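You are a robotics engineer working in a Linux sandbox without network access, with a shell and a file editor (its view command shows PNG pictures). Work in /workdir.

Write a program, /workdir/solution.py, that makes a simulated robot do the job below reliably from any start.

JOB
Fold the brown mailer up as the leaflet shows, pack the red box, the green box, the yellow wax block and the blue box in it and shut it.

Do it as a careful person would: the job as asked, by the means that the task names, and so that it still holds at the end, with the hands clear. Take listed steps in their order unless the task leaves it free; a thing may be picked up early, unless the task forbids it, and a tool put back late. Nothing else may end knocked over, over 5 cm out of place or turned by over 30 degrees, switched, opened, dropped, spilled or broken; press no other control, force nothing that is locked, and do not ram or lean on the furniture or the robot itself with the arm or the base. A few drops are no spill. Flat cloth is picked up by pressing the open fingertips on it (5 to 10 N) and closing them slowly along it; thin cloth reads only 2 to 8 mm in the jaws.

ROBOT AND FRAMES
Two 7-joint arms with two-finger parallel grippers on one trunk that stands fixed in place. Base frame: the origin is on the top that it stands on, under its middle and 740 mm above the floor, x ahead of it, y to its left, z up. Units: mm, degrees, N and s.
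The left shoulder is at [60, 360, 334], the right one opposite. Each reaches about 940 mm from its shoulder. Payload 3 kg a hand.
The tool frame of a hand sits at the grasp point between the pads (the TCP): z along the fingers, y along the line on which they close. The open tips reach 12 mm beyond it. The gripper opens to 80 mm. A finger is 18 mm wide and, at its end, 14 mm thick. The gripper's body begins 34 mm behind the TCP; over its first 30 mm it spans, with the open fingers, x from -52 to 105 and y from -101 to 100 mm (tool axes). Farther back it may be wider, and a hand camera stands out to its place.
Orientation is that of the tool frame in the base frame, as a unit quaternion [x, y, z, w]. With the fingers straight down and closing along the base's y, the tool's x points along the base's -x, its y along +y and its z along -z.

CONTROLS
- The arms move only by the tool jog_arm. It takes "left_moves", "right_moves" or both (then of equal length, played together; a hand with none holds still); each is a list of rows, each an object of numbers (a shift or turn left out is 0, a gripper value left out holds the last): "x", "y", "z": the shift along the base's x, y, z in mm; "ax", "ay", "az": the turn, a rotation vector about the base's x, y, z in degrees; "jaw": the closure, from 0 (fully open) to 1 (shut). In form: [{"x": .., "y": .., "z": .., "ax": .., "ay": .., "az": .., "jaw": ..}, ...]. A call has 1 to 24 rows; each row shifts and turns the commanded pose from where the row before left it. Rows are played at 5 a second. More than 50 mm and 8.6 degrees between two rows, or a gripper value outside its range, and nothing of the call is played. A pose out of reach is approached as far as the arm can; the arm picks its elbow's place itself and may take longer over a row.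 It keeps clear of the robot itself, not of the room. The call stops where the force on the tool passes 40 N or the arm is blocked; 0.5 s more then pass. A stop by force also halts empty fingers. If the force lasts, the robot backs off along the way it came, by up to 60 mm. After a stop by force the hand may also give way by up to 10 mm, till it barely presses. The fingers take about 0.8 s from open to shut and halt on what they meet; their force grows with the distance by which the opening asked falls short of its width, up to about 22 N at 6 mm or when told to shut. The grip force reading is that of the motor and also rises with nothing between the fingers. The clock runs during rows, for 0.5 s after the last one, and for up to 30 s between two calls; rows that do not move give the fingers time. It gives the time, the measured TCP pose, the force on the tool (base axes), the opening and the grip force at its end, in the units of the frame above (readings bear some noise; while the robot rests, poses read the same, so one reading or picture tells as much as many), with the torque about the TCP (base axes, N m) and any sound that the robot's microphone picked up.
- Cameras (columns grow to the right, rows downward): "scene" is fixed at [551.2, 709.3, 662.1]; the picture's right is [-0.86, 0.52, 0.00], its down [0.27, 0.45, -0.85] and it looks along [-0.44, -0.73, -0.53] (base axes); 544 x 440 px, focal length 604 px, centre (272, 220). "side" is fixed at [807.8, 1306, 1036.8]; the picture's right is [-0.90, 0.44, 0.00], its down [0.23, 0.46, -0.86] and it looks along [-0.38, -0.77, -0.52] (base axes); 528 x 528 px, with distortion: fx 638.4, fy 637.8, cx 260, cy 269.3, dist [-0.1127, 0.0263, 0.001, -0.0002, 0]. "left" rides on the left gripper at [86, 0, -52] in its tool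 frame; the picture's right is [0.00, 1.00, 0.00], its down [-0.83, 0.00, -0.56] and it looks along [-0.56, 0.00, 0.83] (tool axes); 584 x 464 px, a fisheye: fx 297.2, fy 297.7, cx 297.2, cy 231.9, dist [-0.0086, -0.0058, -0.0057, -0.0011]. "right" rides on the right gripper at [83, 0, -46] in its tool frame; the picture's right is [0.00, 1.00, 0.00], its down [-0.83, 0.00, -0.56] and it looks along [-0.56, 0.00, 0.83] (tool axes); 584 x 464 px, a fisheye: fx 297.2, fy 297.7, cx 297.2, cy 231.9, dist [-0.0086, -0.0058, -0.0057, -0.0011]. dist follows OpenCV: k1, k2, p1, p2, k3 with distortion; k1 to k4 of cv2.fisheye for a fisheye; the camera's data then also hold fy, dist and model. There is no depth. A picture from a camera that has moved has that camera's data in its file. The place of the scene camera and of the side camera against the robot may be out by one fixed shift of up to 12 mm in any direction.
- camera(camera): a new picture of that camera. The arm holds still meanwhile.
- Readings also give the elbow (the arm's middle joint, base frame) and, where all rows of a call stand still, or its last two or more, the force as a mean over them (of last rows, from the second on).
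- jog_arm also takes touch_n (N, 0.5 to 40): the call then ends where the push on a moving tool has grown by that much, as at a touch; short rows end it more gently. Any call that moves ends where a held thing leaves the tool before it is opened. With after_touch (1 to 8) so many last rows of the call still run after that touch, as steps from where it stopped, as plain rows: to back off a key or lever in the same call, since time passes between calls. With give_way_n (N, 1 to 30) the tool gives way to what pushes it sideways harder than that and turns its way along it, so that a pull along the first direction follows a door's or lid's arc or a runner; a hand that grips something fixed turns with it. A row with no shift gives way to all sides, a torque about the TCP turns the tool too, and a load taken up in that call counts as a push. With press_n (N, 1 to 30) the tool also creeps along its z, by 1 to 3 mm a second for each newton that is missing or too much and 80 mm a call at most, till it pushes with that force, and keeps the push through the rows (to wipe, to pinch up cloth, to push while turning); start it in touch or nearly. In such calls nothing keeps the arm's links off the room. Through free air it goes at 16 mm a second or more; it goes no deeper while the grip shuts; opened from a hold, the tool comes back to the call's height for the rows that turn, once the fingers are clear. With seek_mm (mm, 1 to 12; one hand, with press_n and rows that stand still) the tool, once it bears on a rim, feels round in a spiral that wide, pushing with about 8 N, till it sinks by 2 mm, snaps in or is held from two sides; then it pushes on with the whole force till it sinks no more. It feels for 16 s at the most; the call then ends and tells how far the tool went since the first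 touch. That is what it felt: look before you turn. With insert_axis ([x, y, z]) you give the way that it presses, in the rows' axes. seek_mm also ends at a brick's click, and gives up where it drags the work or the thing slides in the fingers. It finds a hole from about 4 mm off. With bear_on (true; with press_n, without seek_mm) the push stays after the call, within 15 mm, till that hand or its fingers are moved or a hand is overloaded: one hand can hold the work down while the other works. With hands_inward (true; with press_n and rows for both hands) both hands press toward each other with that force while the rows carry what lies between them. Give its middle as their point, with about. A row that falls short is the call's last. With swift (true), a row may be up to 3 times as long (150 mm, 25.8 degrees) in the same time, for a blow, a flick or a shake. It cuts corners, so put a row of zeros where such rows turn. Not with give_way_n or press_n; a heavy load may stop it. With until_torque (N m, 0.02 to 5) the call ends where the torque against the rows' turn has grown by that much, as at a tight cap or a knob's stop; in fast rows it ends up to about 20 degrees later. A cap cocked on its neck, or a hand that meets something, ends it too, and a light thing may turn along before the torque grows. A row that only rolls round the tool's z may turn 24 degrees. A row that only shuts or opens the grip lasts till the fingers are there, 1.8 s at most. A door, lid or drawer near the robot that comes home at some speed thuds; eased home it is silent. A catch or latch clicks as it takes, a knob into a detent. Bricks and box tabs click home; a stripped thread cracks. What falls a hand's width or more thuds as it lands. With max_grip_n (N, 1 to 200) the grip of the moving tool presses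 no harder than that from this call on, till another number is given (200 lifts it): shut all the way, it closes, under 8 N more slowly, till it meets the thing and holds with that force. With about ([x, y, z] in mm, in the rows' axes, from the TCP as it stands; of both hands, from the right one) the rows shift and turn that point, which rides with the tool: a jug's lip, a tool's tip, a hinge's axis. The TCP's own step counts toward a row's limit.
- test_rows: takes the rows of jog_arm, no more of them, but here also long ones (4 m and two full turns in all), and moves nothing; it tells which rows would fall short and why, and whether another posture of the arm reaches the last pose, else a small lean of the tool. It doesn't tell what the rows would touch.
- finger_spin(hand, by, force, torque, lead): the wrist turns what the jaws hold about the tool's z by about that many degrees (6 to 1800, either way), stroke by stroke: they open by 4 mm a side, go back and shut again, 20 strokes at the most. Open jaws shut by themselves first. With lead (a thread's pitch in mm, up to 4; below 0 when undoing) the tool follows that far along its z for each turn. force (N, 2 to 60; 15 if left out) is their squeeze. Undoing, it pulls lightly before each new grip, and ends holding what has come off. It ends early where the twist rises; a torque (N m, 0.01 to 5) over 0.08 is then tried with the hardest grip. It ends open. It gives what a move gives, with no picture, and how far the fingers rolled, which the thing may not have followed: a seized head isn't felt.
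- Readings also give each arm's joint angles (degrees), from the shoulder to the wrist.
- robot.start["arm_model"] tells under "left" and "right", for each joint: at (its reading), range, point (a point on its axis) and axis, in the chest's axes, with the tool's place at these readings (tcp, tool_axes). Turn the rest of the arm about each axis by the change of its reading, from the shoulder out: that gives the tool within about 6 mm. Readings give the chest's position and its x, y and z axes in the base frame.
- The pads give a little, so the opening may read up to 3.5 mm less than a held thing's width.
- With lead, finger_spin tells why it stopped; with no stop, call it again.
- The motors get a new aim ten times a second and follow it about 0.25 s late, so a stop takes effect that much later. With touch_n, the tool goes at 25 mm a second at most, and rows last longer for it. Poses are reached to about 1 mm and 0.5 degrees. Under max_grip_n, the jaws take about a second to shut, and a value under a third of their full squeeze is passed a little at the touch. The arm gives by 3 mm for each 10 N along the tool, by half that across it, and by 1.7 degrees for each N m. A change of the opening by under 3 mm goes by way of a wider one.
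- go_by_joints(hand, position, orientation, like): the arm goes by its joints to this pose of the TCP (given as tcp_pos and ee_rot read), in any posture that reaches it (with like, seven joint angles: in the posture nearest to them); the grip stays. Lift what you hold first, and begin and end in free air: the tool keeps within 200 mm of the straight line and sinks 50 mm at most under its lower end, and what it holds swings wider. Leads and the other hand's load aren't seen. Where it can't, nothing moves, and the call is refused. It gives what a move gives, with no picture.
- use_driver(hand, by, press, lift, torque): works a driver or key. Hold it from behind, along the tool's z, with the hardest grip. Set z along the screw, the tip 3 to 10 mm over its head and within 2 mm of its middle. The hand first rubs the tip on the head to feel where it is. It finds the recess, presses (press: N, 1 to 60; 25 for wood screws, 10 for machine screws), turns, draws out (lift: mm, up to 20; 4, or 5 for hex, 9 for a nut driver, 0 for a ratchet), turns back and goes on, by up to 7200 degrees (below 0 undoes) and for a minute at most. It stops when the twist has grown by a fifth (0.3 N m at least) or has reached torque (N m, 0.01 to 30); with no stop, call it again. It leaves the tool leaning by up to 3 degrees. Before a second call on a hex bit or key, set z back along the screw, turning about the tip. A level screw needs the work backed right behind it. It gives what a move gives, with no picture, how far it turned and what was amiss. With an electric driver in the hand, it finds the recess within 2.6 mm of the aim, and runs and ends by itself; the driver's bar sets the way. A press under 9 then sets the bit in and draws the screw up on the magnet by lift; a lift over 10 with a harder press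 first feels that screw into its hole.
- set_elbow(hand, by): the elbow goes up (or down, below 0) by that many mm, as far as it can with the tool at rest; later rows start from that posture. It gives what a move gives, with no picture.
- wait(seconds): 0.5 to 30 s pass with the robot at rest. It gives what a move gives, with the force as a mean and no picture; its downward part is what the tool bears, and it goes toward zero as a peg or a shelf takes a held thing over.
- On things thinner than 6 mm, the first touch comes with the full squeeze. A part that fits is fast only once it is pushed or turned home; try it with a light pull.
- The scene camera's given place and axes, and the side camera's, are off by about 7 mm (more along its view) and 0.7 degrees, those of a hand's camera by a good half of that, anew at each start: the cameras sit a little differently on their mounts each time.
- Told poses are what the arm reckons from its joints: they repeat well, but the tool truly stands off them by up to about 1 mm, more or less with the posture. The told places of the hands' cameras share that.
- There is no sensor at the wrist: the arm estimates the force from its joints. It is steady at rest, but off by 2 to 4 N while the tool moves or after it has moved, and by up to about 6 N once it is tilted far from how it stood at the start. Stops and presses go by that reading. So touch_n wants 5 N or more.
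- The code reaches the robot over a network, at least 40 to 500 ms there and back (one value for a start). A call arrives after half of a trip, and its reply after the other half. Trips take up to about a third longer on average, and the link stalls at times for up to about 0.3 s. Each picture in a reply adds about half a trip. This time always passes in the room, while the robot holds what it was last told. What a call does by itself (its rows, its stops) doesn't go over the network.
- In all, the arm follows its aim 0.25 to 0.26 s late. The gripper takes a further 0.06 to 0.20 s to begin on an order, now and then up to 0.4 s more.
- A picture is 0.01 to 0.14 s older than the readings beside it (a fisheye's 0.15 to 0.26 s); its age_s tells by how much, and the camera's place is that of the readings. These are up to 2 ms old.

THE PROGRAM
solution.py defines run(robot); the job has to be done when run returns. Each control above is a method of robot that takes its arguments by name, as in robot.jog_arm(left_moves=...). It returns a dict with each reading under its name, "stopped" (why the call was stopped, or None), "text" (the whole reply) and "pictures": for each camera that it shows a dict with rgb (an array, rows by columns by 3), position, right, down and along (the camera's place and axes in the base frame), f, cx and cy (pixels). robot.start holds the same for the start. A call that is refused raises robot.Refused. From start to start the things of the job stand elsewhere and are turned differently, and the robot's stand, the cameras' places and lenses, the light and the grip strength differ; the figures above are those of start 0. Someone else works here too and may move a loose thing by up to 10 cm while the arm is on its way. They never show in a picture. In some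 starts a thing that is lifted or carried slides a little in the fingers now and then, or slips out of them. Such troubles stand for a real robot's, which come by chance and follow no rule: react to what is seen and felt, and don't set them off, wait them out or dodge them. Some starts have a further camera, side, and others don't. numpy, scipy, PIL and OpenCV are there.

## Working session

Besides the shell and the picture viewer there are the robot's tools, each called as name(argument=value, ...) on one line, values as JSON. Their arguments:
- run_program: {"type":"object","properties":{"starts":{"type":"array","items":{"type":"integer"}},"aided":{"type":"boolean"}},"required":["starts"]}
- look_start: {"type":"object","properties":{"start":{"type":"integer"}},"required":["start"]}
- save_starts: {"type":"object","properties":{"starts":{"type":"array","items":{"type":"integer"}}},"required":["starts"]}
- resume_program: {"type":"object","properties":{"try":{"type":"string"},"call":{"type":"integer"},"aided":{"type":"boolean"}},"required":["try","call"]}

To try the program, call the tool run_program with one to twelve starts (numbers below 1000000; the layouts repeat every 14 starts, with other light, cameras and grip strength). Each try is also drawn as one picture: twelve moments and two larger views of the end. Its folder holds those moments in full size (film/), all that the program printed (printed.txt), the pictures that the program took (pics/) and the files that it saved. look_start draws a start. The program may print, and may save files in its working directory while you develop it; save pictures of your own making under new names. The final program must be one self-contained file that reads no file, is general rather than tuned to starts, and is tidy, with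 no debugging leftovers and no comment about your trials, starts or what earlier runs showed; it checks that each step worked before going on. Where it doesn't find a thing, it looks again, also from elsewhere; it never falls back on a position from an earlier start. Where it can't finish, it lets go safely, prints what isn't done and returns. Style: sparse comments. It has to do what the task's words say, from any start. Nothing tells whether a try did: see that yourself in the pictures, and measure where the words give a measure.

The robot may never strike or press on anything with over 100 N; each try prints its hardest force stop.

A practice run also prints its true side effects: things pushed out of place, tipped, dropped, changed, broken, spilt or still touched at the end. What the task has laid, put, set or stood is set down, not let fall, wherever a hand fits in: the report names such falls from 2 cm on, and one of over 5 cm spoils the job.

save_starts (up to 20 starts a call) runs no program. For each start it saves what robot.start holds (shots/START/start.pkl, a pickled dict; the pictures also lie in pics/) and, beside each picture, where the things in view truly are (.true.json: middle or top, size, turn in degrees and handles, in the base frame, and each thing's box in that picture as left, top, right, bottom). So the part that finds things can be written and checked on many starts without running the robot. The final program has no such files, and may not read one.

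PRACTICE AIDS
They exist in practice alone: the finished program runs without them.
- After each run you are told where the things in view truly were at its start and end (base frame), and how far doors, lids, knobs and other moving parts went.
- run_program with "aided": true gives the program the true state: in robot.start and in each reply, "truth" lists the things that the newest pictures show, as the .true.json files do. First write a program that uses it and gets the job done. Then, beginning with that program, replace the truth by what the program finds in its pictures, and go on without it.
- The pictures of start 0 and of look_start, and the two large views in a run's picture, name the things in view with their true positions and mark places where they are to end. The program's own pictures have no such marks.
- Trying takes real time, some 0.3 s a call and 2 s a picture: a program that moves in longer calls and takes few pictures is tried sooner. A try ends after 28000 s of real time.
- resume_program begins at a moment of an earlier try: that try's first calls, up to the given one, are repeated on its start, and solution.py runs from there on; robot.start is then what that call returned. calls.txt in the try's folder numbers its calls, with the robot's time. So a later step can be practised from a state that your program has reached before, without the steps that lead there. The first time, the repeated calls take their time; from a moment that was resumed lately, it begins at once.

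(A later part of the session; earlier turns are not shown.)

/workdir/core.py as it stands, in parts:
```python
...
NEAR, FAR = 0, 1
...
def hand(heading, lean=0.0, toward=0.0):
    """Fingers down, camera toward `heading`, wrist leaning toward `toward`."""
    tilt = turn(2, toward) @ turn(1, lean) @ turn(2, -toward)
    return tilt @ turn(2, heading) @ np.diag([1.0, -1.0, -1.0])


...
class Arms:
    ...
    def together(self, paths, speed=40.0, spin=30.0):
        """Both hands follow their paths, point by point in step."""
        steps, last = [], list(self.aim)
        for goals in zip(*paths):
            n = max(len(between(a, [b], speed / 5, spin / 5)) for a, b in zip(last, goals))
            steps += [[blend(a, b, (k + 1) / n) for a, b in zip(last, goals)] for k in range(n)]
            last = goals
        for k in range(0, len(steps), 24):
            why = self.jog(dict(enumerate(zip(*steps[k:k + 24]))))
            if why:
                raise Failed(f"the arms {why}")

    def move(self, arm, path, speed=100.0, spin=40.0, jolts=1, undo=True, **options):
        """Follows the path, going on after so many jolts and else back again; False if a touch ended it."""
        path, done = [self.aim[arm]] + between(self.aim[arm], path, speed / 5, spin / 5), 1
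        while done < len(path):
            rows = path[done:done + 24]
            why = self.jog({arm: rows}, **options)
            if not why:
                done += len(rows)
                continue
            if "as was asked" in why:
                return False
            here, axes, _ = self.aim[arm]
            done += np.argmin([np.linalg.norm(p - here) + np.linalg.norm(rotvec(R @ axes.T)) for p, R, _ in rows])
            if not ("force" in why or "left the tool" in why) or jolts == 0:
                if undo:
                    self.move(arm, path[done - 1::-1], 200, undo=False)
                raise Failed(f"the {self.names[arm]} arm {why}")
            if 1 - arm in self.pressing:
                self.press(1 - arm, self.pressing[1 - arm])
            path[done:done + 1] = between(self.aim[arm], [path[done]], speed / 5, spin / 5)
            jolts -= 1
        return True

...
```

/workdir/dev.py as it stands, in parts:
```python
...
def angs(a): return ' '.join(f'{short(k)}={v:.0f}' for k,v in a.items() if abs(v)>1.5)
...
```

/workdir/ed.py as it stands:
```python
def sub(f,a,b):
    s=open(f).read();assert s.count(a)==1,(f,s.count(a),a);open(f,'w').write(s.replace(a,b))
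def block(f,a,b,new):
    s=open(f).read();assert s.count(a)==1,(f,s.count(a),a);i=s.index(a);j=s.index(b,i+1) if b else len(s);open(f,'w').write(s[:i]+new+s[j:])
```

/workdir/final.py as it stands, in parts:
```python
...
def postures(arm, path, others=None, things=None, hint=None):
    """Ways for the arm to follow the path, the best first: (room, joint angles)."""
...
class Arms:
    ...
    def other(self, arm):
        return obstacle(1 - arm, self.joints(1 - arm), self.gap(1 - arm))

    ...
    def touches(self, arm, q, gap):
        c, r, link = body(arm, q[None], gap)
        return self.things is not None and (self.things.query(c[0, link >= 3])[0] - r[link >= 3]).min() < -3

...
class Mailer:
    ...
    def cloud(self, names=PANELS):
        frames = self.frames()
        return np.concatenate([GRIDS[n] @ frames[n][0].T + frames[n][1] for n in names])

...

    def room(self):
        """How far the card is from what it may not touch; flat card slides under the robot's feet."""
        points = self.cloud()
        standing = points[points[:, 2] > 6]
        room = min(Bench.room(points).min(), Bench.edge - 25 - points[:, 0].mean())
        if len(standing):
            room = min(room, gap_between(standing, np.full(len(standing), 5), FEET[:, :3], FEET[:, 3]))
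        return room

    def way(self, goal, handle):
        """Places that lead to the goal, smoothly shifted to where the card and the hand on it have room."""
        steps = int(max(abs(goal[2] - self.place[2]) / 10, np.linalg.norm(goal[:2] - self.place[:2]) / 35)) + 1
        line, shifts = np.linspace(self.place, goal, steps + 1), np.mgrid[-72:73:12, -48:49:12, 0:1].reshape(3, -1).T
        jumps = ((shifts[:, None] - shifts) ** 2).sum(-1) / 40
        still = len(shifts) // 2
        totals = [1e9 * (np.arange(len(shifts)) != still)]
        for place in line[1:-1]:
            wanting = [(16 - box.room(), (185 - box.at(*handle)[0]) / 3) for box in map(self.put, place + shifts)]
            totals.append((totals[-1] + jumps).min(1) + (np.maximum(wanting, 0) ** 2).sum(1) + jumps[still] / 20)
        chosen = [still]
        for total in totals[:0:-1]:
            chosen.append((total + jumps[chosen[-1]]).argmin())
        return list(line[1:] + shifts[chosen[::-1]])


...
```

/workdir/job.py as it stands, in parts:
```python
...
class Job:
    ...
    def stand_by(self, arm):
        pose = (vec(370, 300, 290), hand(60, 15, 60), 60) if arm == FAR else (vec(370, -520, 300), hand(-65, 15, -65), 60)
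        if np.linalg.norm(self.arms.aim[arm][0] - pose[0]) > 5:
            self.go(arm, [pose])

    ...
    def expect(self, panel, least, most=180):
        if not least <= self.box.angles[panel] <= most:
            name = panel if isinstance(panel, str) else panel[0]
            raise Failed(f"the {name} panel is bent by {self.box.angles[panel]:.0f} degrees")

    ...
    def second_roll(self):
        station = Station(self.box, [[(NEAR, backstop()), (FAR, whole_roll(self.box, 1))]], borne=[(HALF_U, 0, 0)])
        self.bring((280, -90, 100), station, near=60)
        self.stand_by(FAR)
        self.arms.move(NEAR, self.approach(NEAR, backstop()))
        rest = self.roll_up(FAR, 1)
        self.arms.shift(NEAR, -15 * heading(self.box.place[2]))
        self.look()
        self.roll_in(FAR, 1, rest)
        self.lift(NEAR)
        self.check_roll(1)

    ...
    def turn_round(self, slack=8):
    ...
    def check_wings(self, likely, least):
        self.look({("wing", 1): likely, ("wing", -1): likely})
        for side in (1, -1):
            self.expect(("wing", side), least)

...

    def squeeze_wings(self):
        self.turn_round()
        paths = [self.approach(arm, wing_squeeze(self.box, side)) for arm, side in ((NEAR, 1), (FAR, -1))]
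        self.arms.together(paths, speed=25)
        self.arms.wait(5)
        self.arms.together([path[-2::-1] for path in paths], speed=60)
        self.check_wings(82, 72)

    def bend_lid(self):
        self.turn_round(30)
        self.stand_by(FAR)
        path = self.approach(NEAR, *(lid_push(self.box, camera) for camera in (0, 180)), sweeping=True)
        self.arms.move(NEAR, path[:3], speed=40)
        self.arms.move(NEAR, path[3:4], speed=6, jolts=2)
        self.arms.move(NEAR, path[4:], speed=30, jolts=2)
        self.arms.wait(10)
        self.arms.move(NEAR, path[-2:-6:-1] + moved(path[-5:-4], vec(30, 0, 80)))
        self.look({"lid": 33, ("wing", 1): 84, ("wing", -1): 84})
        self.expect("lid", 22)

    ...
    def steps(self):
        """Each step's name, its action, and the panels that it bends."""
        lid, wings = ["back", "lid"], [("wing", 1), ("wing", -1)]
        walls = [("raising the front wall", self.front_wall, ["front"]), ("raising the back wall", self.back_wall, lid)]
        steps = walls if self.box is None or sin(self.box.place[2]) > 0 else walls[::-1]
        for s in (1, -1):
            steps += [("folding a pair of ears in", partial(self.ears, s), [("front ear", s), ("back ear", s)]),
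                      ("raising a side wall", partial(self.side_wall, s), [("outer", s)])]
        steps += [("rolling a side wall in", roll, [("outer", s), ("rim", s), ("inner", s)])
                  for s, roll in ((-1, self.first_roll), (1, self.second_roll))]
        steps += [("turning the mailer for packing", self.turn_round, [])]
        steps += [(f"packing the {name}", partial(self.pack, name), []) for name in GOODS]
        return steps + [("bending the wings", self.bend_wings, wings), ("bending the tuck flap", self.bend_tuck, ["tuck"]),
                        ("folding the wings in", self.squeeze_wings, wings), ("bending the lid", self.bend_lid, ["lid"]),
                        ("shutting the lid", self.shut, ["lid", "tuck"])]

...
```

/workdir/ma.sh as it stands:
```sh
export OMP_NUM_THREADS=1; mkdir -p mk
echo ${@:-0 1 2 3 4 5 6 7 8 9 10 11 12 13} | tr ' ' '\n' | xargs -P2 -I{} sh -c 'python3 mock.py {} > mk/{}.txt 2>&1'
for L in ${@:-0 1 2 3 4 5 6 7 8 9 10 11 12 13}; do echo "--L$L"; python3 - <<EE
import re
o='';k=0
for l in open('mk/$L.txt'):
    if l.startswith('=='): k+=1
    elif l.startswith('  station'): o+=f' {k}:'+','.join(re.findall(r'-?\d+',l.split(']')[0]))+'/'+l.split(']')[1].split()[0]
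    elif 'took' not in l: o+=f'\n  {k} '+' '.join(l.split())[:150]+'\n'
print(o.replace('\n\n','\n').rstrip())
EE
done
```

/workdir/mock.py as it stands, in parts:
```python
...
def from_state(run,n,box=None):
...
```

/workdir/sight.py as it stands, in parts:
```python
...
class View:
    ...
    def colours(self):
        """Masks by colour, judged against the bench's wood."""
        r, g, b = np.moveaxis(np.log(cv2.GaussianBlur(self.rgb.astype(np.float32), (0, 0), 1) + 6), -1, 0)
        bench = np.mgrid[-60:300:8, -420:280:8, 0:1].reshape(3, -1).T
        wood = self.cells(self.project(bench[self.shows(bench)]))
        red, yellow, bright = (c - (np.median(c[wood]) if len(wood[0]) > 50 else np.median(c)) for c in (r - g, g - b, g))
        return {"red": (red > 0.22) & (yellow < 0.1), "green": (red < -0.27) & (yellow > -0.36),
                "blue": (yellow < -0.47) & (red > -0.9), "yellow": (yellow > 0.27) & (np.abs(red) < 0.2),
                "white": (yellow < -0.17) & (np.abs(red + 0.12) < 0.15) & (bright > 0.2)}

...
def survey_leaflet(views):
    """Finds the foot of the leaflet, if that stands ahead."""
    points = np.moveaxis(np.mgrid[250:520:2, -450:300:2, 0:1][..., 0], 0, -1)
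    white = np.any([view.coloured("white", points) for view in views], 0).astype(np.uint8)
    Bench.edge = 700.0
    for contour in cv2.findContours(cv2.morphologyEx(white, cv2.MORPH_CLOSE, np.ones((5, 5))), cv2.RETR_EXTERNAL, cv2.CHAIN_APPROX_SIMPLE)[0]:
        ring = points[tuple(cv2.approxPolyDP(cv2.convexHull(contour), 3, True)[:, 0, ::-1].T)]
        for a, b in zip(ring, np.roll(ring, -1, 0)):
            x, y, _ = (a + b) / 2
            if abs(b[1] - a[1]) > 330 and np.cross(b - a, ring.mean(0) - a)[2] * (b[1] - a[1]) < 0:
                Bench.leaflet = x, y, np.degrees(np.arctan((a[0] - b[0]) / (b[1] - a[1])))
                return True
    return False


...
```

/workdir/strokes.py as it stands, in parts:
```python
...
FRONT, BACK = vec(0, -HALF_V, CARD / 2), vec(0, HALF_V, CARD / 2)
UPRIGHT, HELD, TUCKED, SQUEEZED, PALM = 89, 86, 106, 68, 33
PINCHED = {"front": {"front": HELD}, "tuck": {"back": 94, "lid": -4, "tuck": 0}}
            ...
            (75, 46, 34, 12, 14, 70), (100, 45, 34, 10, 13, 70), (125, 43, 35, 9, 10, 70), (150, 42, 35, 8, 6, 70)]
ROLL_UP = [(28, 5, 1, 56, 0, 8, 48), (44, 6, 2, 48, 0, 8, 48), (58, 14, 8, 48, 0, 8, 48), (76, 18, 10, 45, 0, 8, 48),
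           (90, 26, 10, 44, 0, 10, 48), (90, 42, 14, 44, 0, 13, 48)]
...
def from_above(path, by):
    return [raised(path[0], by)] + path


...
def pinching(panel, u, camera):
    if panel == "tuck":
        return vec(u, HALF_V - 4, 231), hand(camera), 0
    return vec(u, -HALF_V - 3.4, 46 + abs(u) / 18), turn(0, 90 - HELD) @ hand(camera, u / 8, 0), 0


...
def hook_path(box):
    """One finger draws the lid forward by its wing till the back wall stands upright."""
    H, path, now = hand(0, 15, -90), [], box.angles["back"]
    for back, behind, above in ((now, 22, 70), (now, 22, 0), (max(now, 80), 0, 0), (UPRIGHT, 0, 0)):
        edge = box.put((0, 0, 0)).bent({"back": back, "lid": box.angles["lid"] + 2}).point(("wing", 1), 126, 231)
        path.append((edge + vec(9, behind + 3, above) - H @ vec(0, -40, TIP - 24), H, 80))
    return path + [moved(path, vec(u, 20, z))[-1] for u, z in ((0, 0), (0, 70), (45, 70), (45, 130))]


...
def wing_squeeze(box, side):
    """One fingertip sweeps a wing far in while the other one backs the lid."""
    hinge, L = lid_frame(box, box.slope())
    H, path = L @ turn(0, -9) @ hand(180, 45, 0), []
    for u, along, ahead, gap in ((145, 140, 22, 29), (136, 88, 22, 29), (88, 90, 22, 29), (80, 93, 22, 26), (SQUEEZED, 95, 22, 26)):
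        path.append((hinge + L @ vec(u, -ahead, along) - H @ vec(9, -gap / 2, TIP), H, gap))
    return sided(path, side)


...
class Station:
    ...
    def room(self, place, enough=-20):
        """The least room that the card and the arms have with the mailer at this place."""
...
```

View /workdir/v/s.png

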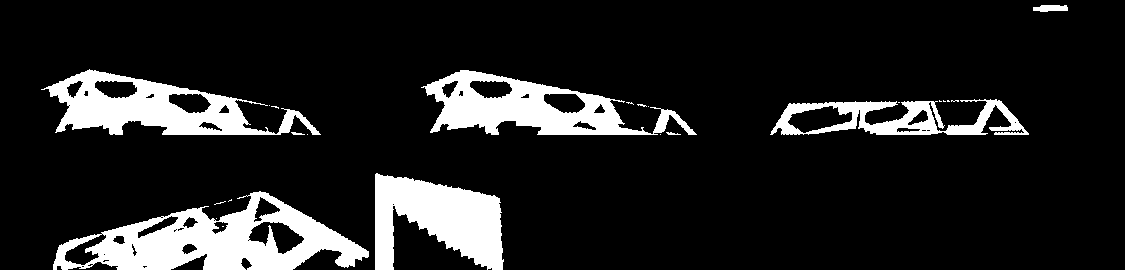

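```bash
cd /workdir && cp t.py tl.py && cat > t.py <<'E'
from ed import *
sub('sight.py','cv2.MORPH_CLOSE, np.ones((5, 5))), cv2.RETR_EXTERNAL','cv2.MORPH_CLOSE, np.ones((5, 45))), cv2.RETR_EXTERNAL')
sub('sight.py','if abs(b[1] - a[1]) > 330 and','if x > 350 and 300 < abs(b[1] - a[1]) < 560 and')
sub('sight.py','(bright > 0.2)}','(bright > 0.1)}')
sub('strokes.py','(80, 93, 22, 26), (SQUEEZED, 95, 22, 26)):','(80, 93, 22, 26), (68, 95, 22, 26), (67, 95, 16, 20)):')
sub('strokes.py','''    for u, along, ahead, gap in ((145, 140, 22, 29), (136, 88, 22, 29), (88, 90, 22, 29), (80, 93, 22, 26), (68, 95, 22, 26), (67, 95, 16, 20)):
''','''    for u, along, ahead, gap in WING_SQUEEZE:
''')
sub('strokes.py','''ROLL_UP = [''','''WING_SQUEEZE = [(145, 140, 22, 29), (136, 88, 22, 29), (88, 90, 22, 29), (80, 93, 22, 26), (68, 95, 22, 26),
                (67, 95, 16, 20)]
ROLL_UP = [''')
sub('strokes.py','UPRIGHT, HELD, TUCKED, SQUEEZED, PALM = 89, 86, 106, 68, 33','HELD, TUCKED, PALM = 86, 106, 33')
sub('strokes.py','''    """One finger draws the lid forward by its wing till the back wall stands upright."""
    H, path, now = hand(0, 15, -90), [], box.angles["back"]
''','''    """One finger draws the lid forward by its wing till the back wall stands nearly upright.

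    A straight tuck flap is kept further back, out from under the other wrist.
    """
    H, path, now, upright = hand(0, 15, -90), [], box.angles["back"], np.interp(box.angles["tuck"], (-9, -4), (89, 86.5))
''')
sub('strokes.py','(UPRIGHT, 0, 0)','(upright, 0, 0)')
sub('job.py','self.check_wings(82, 72)','self.check_wings(85, 78)')
sub('job.py','''        self.turn_round(30)
        self.stand_by(FAR)
''','''        if self.box.angles["lid"] < 12:
            self.squeeze_wings()
        self.stand_by(FAR)
''')
sub('job.py','''    def squeeze_wings(self):
        self.turn_round()
''','''    def squeeze_wings(self):
        self.turn_round(30)
''')
sub('job.py','''        self.stand_by(FAR)
        self.turn_round()
        if self.box.angles["tuck"] < 18:''','''        self.stand_by(FAR)
        self.turn_round(15)
        if self.box.angles["tuck"] < 18:''')
sub('job.py','self.expect("lid", 22)','self.expect("lid", 17)')
sub('job.py','''                        ("folding the wings in", self.squeeze_wings, wings), ("bending the lid", self.bend_lid, ["lid"]),
                        ("shutting the lid", self.shut, ["lid", "tuck"])]''','''                        ("leading the wings in", self.bend_lid, ["lid"] + wings), ("shutting the lid", self.shut, ["lid", "tuck"])]''')
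sub('model.py','def room(self):','def room(self, play=5):')
sub('model.py','np.full(len(standing), 5)','np.full(len(standing), play)')
sub('model.py','(16 - box.room(), (185','(16 - box.room(5 + handle[2] / 20), (185')
sub('core.py','''            if not ("force" in why or "left the tool" in why) or jolts == 0:
''','''            jolts -= "left the tool" not in why
            if not ("force" in why or "left the tool" in why) or jolts < 0:
''')
sub('core.py','''spin / 5)
            jolts -= 1
''','''spin / 5)
''')
E
python3 t.py && python3 tl.py; sed -n '/^def from_state/,$p' mock.py
```

```text
075_start15 (449, -158, 1) [ 456. -162.    2.] [ 451. -159.    1.]
075_start18 (418, -56, -11) [426. -62. -11.] [429. -60. -11.]
075_start26 (415, -135, 14.4) [ 414. -135.   15.] [ 412. -130.   15.]
076_start29 (449, -158, 1) [ 445. -141.    1.] [ 452. -164.    1.]
076_start32 (418, -56, -11) [428. -64. -11.] [429. -70. -11.]
076_start40 (415, -135, 14.4) [ 414. -129.   14.] [ 413. -131.   15.]
078_start32 (418, -56, -11) [427. -67. -11.] [429. -63. -11.]
078_start43 (449, -158, 1) [ 453. -170.    2.] [ 452. -164.    1.]
079_start32 (418, -56, -11) [428. -61. -11.] [429. -56. -11.]
079_start43 (449, -158, 1) [ 453. -162.    1.] [ 452. -165.    1.]
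079_start54 (415, -135, 14.4) [ 411. -132.   15.] [ 413. -130.   15.]
079_start30 None False False
078_start33 None False False
078_start35 None False False
076_start28 None False False
075_start22 None False False
074_start17 None False False
def from_state(run,n,box=None):
    L=pickle.load(open(f'/workdir/runs/{run}/log.pkl','rb'));d=pickle.loads(L['states'][max(k for k in L['states'] if k<=n)])
    r=[c[3] for c in L['calls'] if c[0]<=n and 'left_joint angles' in c[3]][-1]
    m=Mock([r[a+'_joint angles'] for a in d['names']]);m.g=[r[a+'_finger_gap'] for a in d['names']];m.start=m.r()
    j=M(m);j.L=int(run.split('start')[1])%14;j.box,j.goods=d['box'],d['goods'];Bench.leaflet,Bench.board,Bench.edge=d['bench'];Bench.board=(*Bench.board,320)[:3]
    if n in L['states']: j.grips=d['grips']
    else: j.box=[e['true'] for e in L['log'] if e['kind']=='box' and e['n']<=n][-1]
    return j
```

```bash
cd /workdir && cat > t.py <<'E'
from ed import *
sub('model.py','''        """Places that lead to the goal, smoothly shifted to where the card and the hand on it have room."""''','''        """Places that lead to the goal, shifted to where the card and the hand have room; a high handle needs more."""''')
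E
python3 t.py; ./ma.sh 4 12 6 13 2>&1 | cut -c1-140; cat > t.py <<'E'
from mock import *
j=from_state('079_start30',594);print(j.box.place,angs(j.box.angles));j.packing_place=vec(238,-47,-86);j.box=j.box.put((204,-60,-88))
for arm,u,a in ((1,-40,0),(1,-40,180),(1,40,0),(1,40,180),(0,-40,0),(0,40,0),(0,40,180)):
    P=j.box.path(from_above([pinching('front',u,a)],70));w=postures(arm,P,j.arms.other(arm));j.arms.things=cKDTree(j.box.cloud())
    print(arm,u,a,[(round(r),j.arms.touches(arm,t[0],60)) for r,t in w[:4]])
E
python3 t.py
```

```text
--L4
 2:66,-110,-96/7.5 2:114,-143,-96/12.0 2:179,-155,-96/12.0 3:210,-120,78/7.7
  3 way [([155.0, -189.0, -28.0], 5), ([210.0, -120.0, 78.0], 5)]
  3 steered [ 174.6 -161.8 -44. ]
  3 way [([210.0, -120.0, 78.0], 5)]
  3 Stopped: the left arm finds no free way. Not done: raising the front wall, folding a pair of ears in, raising a side wall, rolling a sid
  3 288.9 119
--L12
 2:70,-140,-88/11.1 2:125,-150,-88/12.0 2:182,-155,-88/10.4 3:255,-161,78/7.7
  3 way [([210.0, -136.0, 58.0], 5), ([239.0, -137.0, 68.0], 2), ([255.0, -161.0, 78.0], 2)]
  3 steered [ 181.5 -155. -35.4]
  3 way [([237.0, -136.0, 69.0], 0), ([255.0, -161.0, 78.0], 2)]
  3 steered [ 235.1 -159.4 72. ]
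  3 way [([255.0, -161.0, 78.0], 2)]
  3 steered [ 235.1 -159.4 72. ]
 3:255,-169,72/5.0 4:265,-180,100/9.2
  4 plan F 0 [263.4 -18. 112. ] 4
  4 MOCK tight 181 F 1 23 [271.9 -66.6 42. ] [ 63. 23. 0. 140. -0. 17. -106.] {'other': 1}
  4 MOCK tight 183 F 0 23 [263.4 -18. 112. ] [ 61. 6. 0. 151. -0. 23. -108.] {'other': 0}
 5:280,-180,94/12.0 6:250,-53,96/4.7
  6 plan N 0 [ 246.4 -217.5 107.1] 5
 7:260,-105,112/12.0 9:265,-101,88/12.0 10:223,-60,-86/6.8
  18 plan F 0 [304.4 15.9 58. ] 7
  18 The mailer is folded, packed and shut.
  18 1032.6 473
--L6
 2:241,-165,100/12.0 3:225,-130,222/12.0 4:280,-183,88/12.0 6:287,-30,126/12.0 7:260,-105,112/12.0 9:265,-101,88/12.0 10:238,-45,-86/7.4
  18 The mailer is folded, packed and shut.
  18 822.4 372
--L13
 2:241,-165,80/12.0 3:225,-130,222/12.0 4:280,-183,88/12.0 6:287,-30,126/12.0 7:260,-105,112/12.0 9:265,-101,88/12.0 10:238,-45,-86/7.4
  18 The mailer is folded, packed and shut.
  18 822.0 371
[211. -56. -88.] front=86 back=85 lid=4 tuck=60 fe+=90 be+=90 outer+=90 rim+=94 inner+=85 wing+=75 fe-=90 be-=90 outer-=90 rim-=82 inner-=97 wing-=78
1 -40 0 [(-31, np.False_), (-31, np.False_), (-31, np.False_), (-31, np.False_)]
1 -40 180 [(-31, np.False_), (-31, np.False_), (-31, np.False_), (-31, np.False_)]
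1 40 0 [(30, np.False_), (30, np.False_), (25, np.False_), (30, np.False_)]
1 40 180 [(30, np.False_), (30, np.False_), (24, np.False_), (30, np.False_)]
0 -40 0 [(-31, np.False_), (-31, np.False_), (-31, np.False_), (-31, np.False_)]
0 40 0 []
0 40 180 []
```

```bash
cd /workdir && sed -n 1,200p mock.py | cut -c1-220 | head -90; cat mk/4.txt | tail -12 | cut -c1-200
```

```text
"""kinematics-only stand-in for the robot (canonical frame): python3 mock.py LAYOUT [-v]"""
from dev import *
import sys,core,strokes
bl=obstacle
VERB='-v' in sys.argv
class Mock:
    class Refused(Exception): pass
    def __init__(s,q=None):
        s.q=[np.array(a,float) for a in (q or ([9,13,4,110,-1,57,14],[5,3,1,122,0,55,6]))];s.g=[80,80];s.t=0;s.n=0;s.held=2.;s.start=s.r()
    def r(s,stop=None):
        d={'stopped':stop,'text':'click','t':round(s.t,1)}
        for a,n in enumerate(('right','left')):
            p,R=tool_pose(a,s.q[a]);d.update({n+'_tcp_pos':p,n+'_ee_rot':Rot.from_matrix(R).as_quat(),n+'_joint angles':s.q[a],n+'_finger_gap':max(s.g[a],s.held),n+'_ft_force':np.zeros(3)})
        return d
    def wait(s,seconds): s.t+=seconds;s.n+=1;return s.r()
    def go_by_joints(s,hand,position,orientation,like): s.q[hand=='left']=np.array(like);s.t+=3;s.n+=1;return s.r()
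    def jog_arm(s,left_moves=None,right_moves=None,touch_n=None,**k):
        if left_moves and right_moves:
            for l,r in zip(left_moves,right_moves): s.jog_arm(left_moves=[l]);s.jog_arm(right_moves=[r]);s.n-=2;s.t-=1.8
            s.n+=1;return s.r()
        s.n+=1;s.t+=.8;a=int(left_moves is not None);rows=left_moves or right_moves;p,R=tool_pose(a,s.q[a]);low=99;sl=99
        assert len(rows)<=24
        if touch_n: rows=rows[:len(rows)//2]
        for r in rows:
            assert np.linalg.norm([r['x'],r['y'],r['z']])<=50 and np.linalg.norm([r['ax'],r['ay'],r['az']])<=8.6
            p=p+vec(r['x'],r['y'],r['z']);R=Rot.from_rotvec([r['ax'],r['ay'],r['az']],degrees=True).as_matrix()@R
            q,ok=solve(a,p,R,s.q[a][None],20);s.q[a]=q[0];s.g[a]=80*(1-r['jaw']);s.t+=.2
            if not ok[0]: print('  MOCK unreachable',s.n,'NF'[a],p,q[0].round());break
            c=clearance(a,q,s.g[a],bl(1-a,s.q[1-a],s.g[1-a]))[0]
            if c<low: low=c;w=why(a,q[0],s.g[a],bl(1-a,s.q[1-a],s.g[1-a]))
            sl=min(sl,np.minimum(q-LOW,HIGH-q).min())
        if (low<3 or sl<1.) and not (p[1]>130 and w['leaf']<=low+1) and s.n>2: print('  MOCK tight',s.n,'NF'[a],round(low),round(sl),p,s.q[a].round(),{k:int(v) for k,v in w.items() if v<12})
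        return s.r('as was asked' if touch_n else None)
class M(Job):
    def views(s,*arms): s.arms.wait(.5);return [None]
    def note_goods(s,views,names=GOODS):
        for n in names: s.goods[n]=Block(GOODS[n],s.box.at(0,0,13),0) if n in s.packed else true_block(true_things(s.L)[n],FLIP if s.L in(1,4,12) else np.ones(3))
    packed=set()
    def check_held(s,name): s.packed.add(name)
    def drag(s,goal):
        super().drag(goal);s.box=s.box.put(s.box.place+(goal-s.box.place)*(.9,.9,0))
    def steer(s,goal,handle,*a):
        was=s.box.place;super().steer(goal,handle,*a)
        if handle=='tuck': d=s.box.place-was;s.box=s.box.put(s.box.place-(*(unit(d[:2])*min(20,np.linalg.norm(d[:2]))),np.clip(d[2],-6,6)));print('  steered',s.box.place)
    def survey(s):
        s.arms.together([[(vec(*p[:2], 410), R, g), (vec(420, y, 410), R, g)] for (p, R, g), y in zip(s.arms.aim, (-220, 220))], speed=200);s.overview(340)
        s.box=Mailer(*PLACES[s.L]);setenv(s.L);s.note_goods([]);s.stand_by(NEAR)
    k=0
    def achieve(s,name,action,doubts):
        s.k+=1
        if f'-{s.k}' in sys.argv: sys.exit()
        t=time.time();print('==',name,s.arms.reading['t'],s.arms.robot.n);action()
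        if time.time()-t>8: print('   took',round(time.time()-t))
_ap=Arms.approach
def _lap(s,arm,*paths,sweeping=False):
    k=_ap(s,arm,*paths,sweeping=sweeping);w=_p(arm,paths[k],s.balls(1-arm),None if sweeping else s.things,s.joints(arm))
    if w[0][0]<7: print('  plan','NF'[arm],k,paths[k][-1][0],round(w[0][0]))
    return k
Arms.approach=_lap
job.recognise=lambda guess,*a,**k:guess
def why(arm,q,gap,others=None):
    c,r,link=body(arm,q[None],gap);x,y,z=c[0].T;inner=link<=1
    return dict(trunk=gap_between(c[:,link>=2],r[link>=2],TRUNK_BALLS[:,:3],TRUNK_BALLS[:,3])[0].round(),self=gap_between(c[:,link>=4],r[link>=4],c[:,inner],r[inner])[0].round(),
      other=gap_between(c,r+8*(link<6),*others)[0].round() if others else 99,leaf=(Bench.room(c[0])-r+5).min().round(),slack=np.minimum(q-LOW,HIGH-q).min().round())
_p=core.postures
def _lp(arm,path,others=None,things=None,hint=None):
    w=_p(arm,path,others,things,hint)
    if hint is None: return w
    if not w: print('  MOCK plan','NF'[arm],path[-1][0],"none") if VERB else 0;return w
    r,t=w[0];ws=[why(arm,q,path[-1][2],others) for q in t];m={k:(int(min(x[k] for x in ws)),int(np.argmin([x[k] for x in ws]))) for k in ws[0]}
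    if VERB: print('  MOCK plan','NF'[arm],path[-1][0].round(),'room',round(r),t[0].round().astype(int),t[-1].round().astype(int),len(t),{k:v for k,v in m.items() if v[0]<(6 if k=='slack' else 20)})
    return w
core.postures=_lp
_r=core.route
def _lr(*a):
    t=time.time();w=_r(*a)
    if w is None or time.time()-t>3 or len(w)>3 or VERB and len(w)>1: print('  MOCK route',w and len(w),a[6:],round(time.time()-t,1),clearance(a[0],np.array([a[1],a[2]]),*a[3:6]))
    return w
core.route=_lr
_b=Station.best
def cardwhy(b):
    P=b.cloud();S=P[P[:,2]>6];o={'bench':Bench.room(P).min(),'com':Bench.edge-25-P[:,0].mean()}
    if len(S): o['feet']=gap_between(S,np.full(len(S),5),FEET[:,:3],FEET[:,3])
    return {k:int(v) for k,v in o.items() if v<12}
def diag(s,place):
    print('  diag',place,[cardwhy(b.put(place)) for b in s.boxes]);box=s.boxes[0].put(place);things=cKDTree(box.cloud()) if len(s.boxes)==1 else None
    for scene in s.scenes:
        others=None
        for arm,path in scene:
            w=_p(arm,box.path(path),others,things)
== raising the back wall 27.5 11
  station [  66. -110.  -96.] 7.5 2s
  station [ 114. -143.  -96.] 12.0 2s
  station [ 179. -155.  -96.] 12.0 1s
   took 8
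== raising the front wall 262.1 104
  station [ 210. -120.   78.] 7.7 19s
  way [([155.0, -189.0, -28.0], 5), ([210.0, -120.0, 78.0], 5)]
  steered [ 174.6 -161.8  -44. ]
  way [([210.0, -120.0, 78.0], 5)]
Stopped: the left arm finds no free way. Not done: raising the front wall, folding a pair of ears in, raising a side wall, rolling a side wall in, turning the mailer for packing, packing the red box, 
288.9 119
```

```bash
cd /workdir && python3 mock.py 4 -v 2>&1 | sed -n '/steered/,$p' | cut -c1-200 | head -20
```

```text
  steered [ 174.6 -161.8  -44. ]
  way [([210.0, -120.0, 78.0], 5)]
  MOCK plan F [ 143. -147.  281.] room -19 [  65  -16    0  143    0   53 -159] [ 66  -2  15 129   1  53 -22] 24 {'trunk': (6, 13), 'other': (-19, 10)}
  MOCK plan F [ 143. -147.  281.] room -46 [ -9 -46  67 140  45  69 -13] [-16 -63  79 124  62  84 117] 24 {'trunk': (-46, 20), 'other': (-39, 23), 'slack': (2, 23)}
  MOCK plan F [160. -69. 281.] room -18 [  75   -3  -13  130   -1   54 -161] [ 77 -15   0 143   0  52 -25] 25 {'other': (-18, 10)}
  MOCK plan F [160.1 -68.5 281. ] none
  MOCK plan F [131. -58. 281.] room -19 [  65  -16    0  143    0   53 -159] [ 69 -18  11 146   4  52 -72] 19 {'trunk': (6, 13), 'other': (-19, 10)}
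  MOCK plan F [131. -58. 281.] room -13 [ 65 -16   1 143   0  53  21] [ 68 -18  12 146   5  52 108] 19 {'trunk': (6, 13), 'other': (-13, 10)}
  MOCK plan F [200. -16. 281.] room -18 [  61   -3    1  130    0   54 -162] [ 65 -22   4 150   2  52 -81] 19 {'other': (-18, 10)}
  MOCK plan F [200. -16. 281.] room -12 [ 64  -3  -1 130   0  54  18] [ 67 -22   2 150   1  52 100] 19 {'other': (-12, 10)}
  MOCK plan F [ 116. -109.  281.] room -19 [  65  -16    0  143    0   53 -159] [  73   -9   10  137    2   52 -105] 15 {'trunk': (19, 12), 'other': (-19, 10)}
  MOCK plan F [ 116. -109.  281.] room -13 [ 65 -16   1 143   0  53  21] [ 72  -9  11 137   2  52  75] 15 {'trunk': (19, 12), 'other': (-13, 10)}
  MOCK plan F [ 196. -118.  281.] room -18 [  61   -3    1  130    0   54 -162] [  70   -5    4  133    0   53 -113] 15 {'other': (-18, 10)}
  MOCK plan F [ 196. -118.  281.] room -12 [ 64  -3  -1 130   0  54  18] [ 72  -5   2 133   0  53  67] 15 {'other': (-12, 10)}
Stopped: the left arm finds no free way. Not done: raising the front wall, folding a pair of ears in, raising a side wall, rolling a side wall in, turning the mailer for packing, packing the red box, 
288.9 119
```

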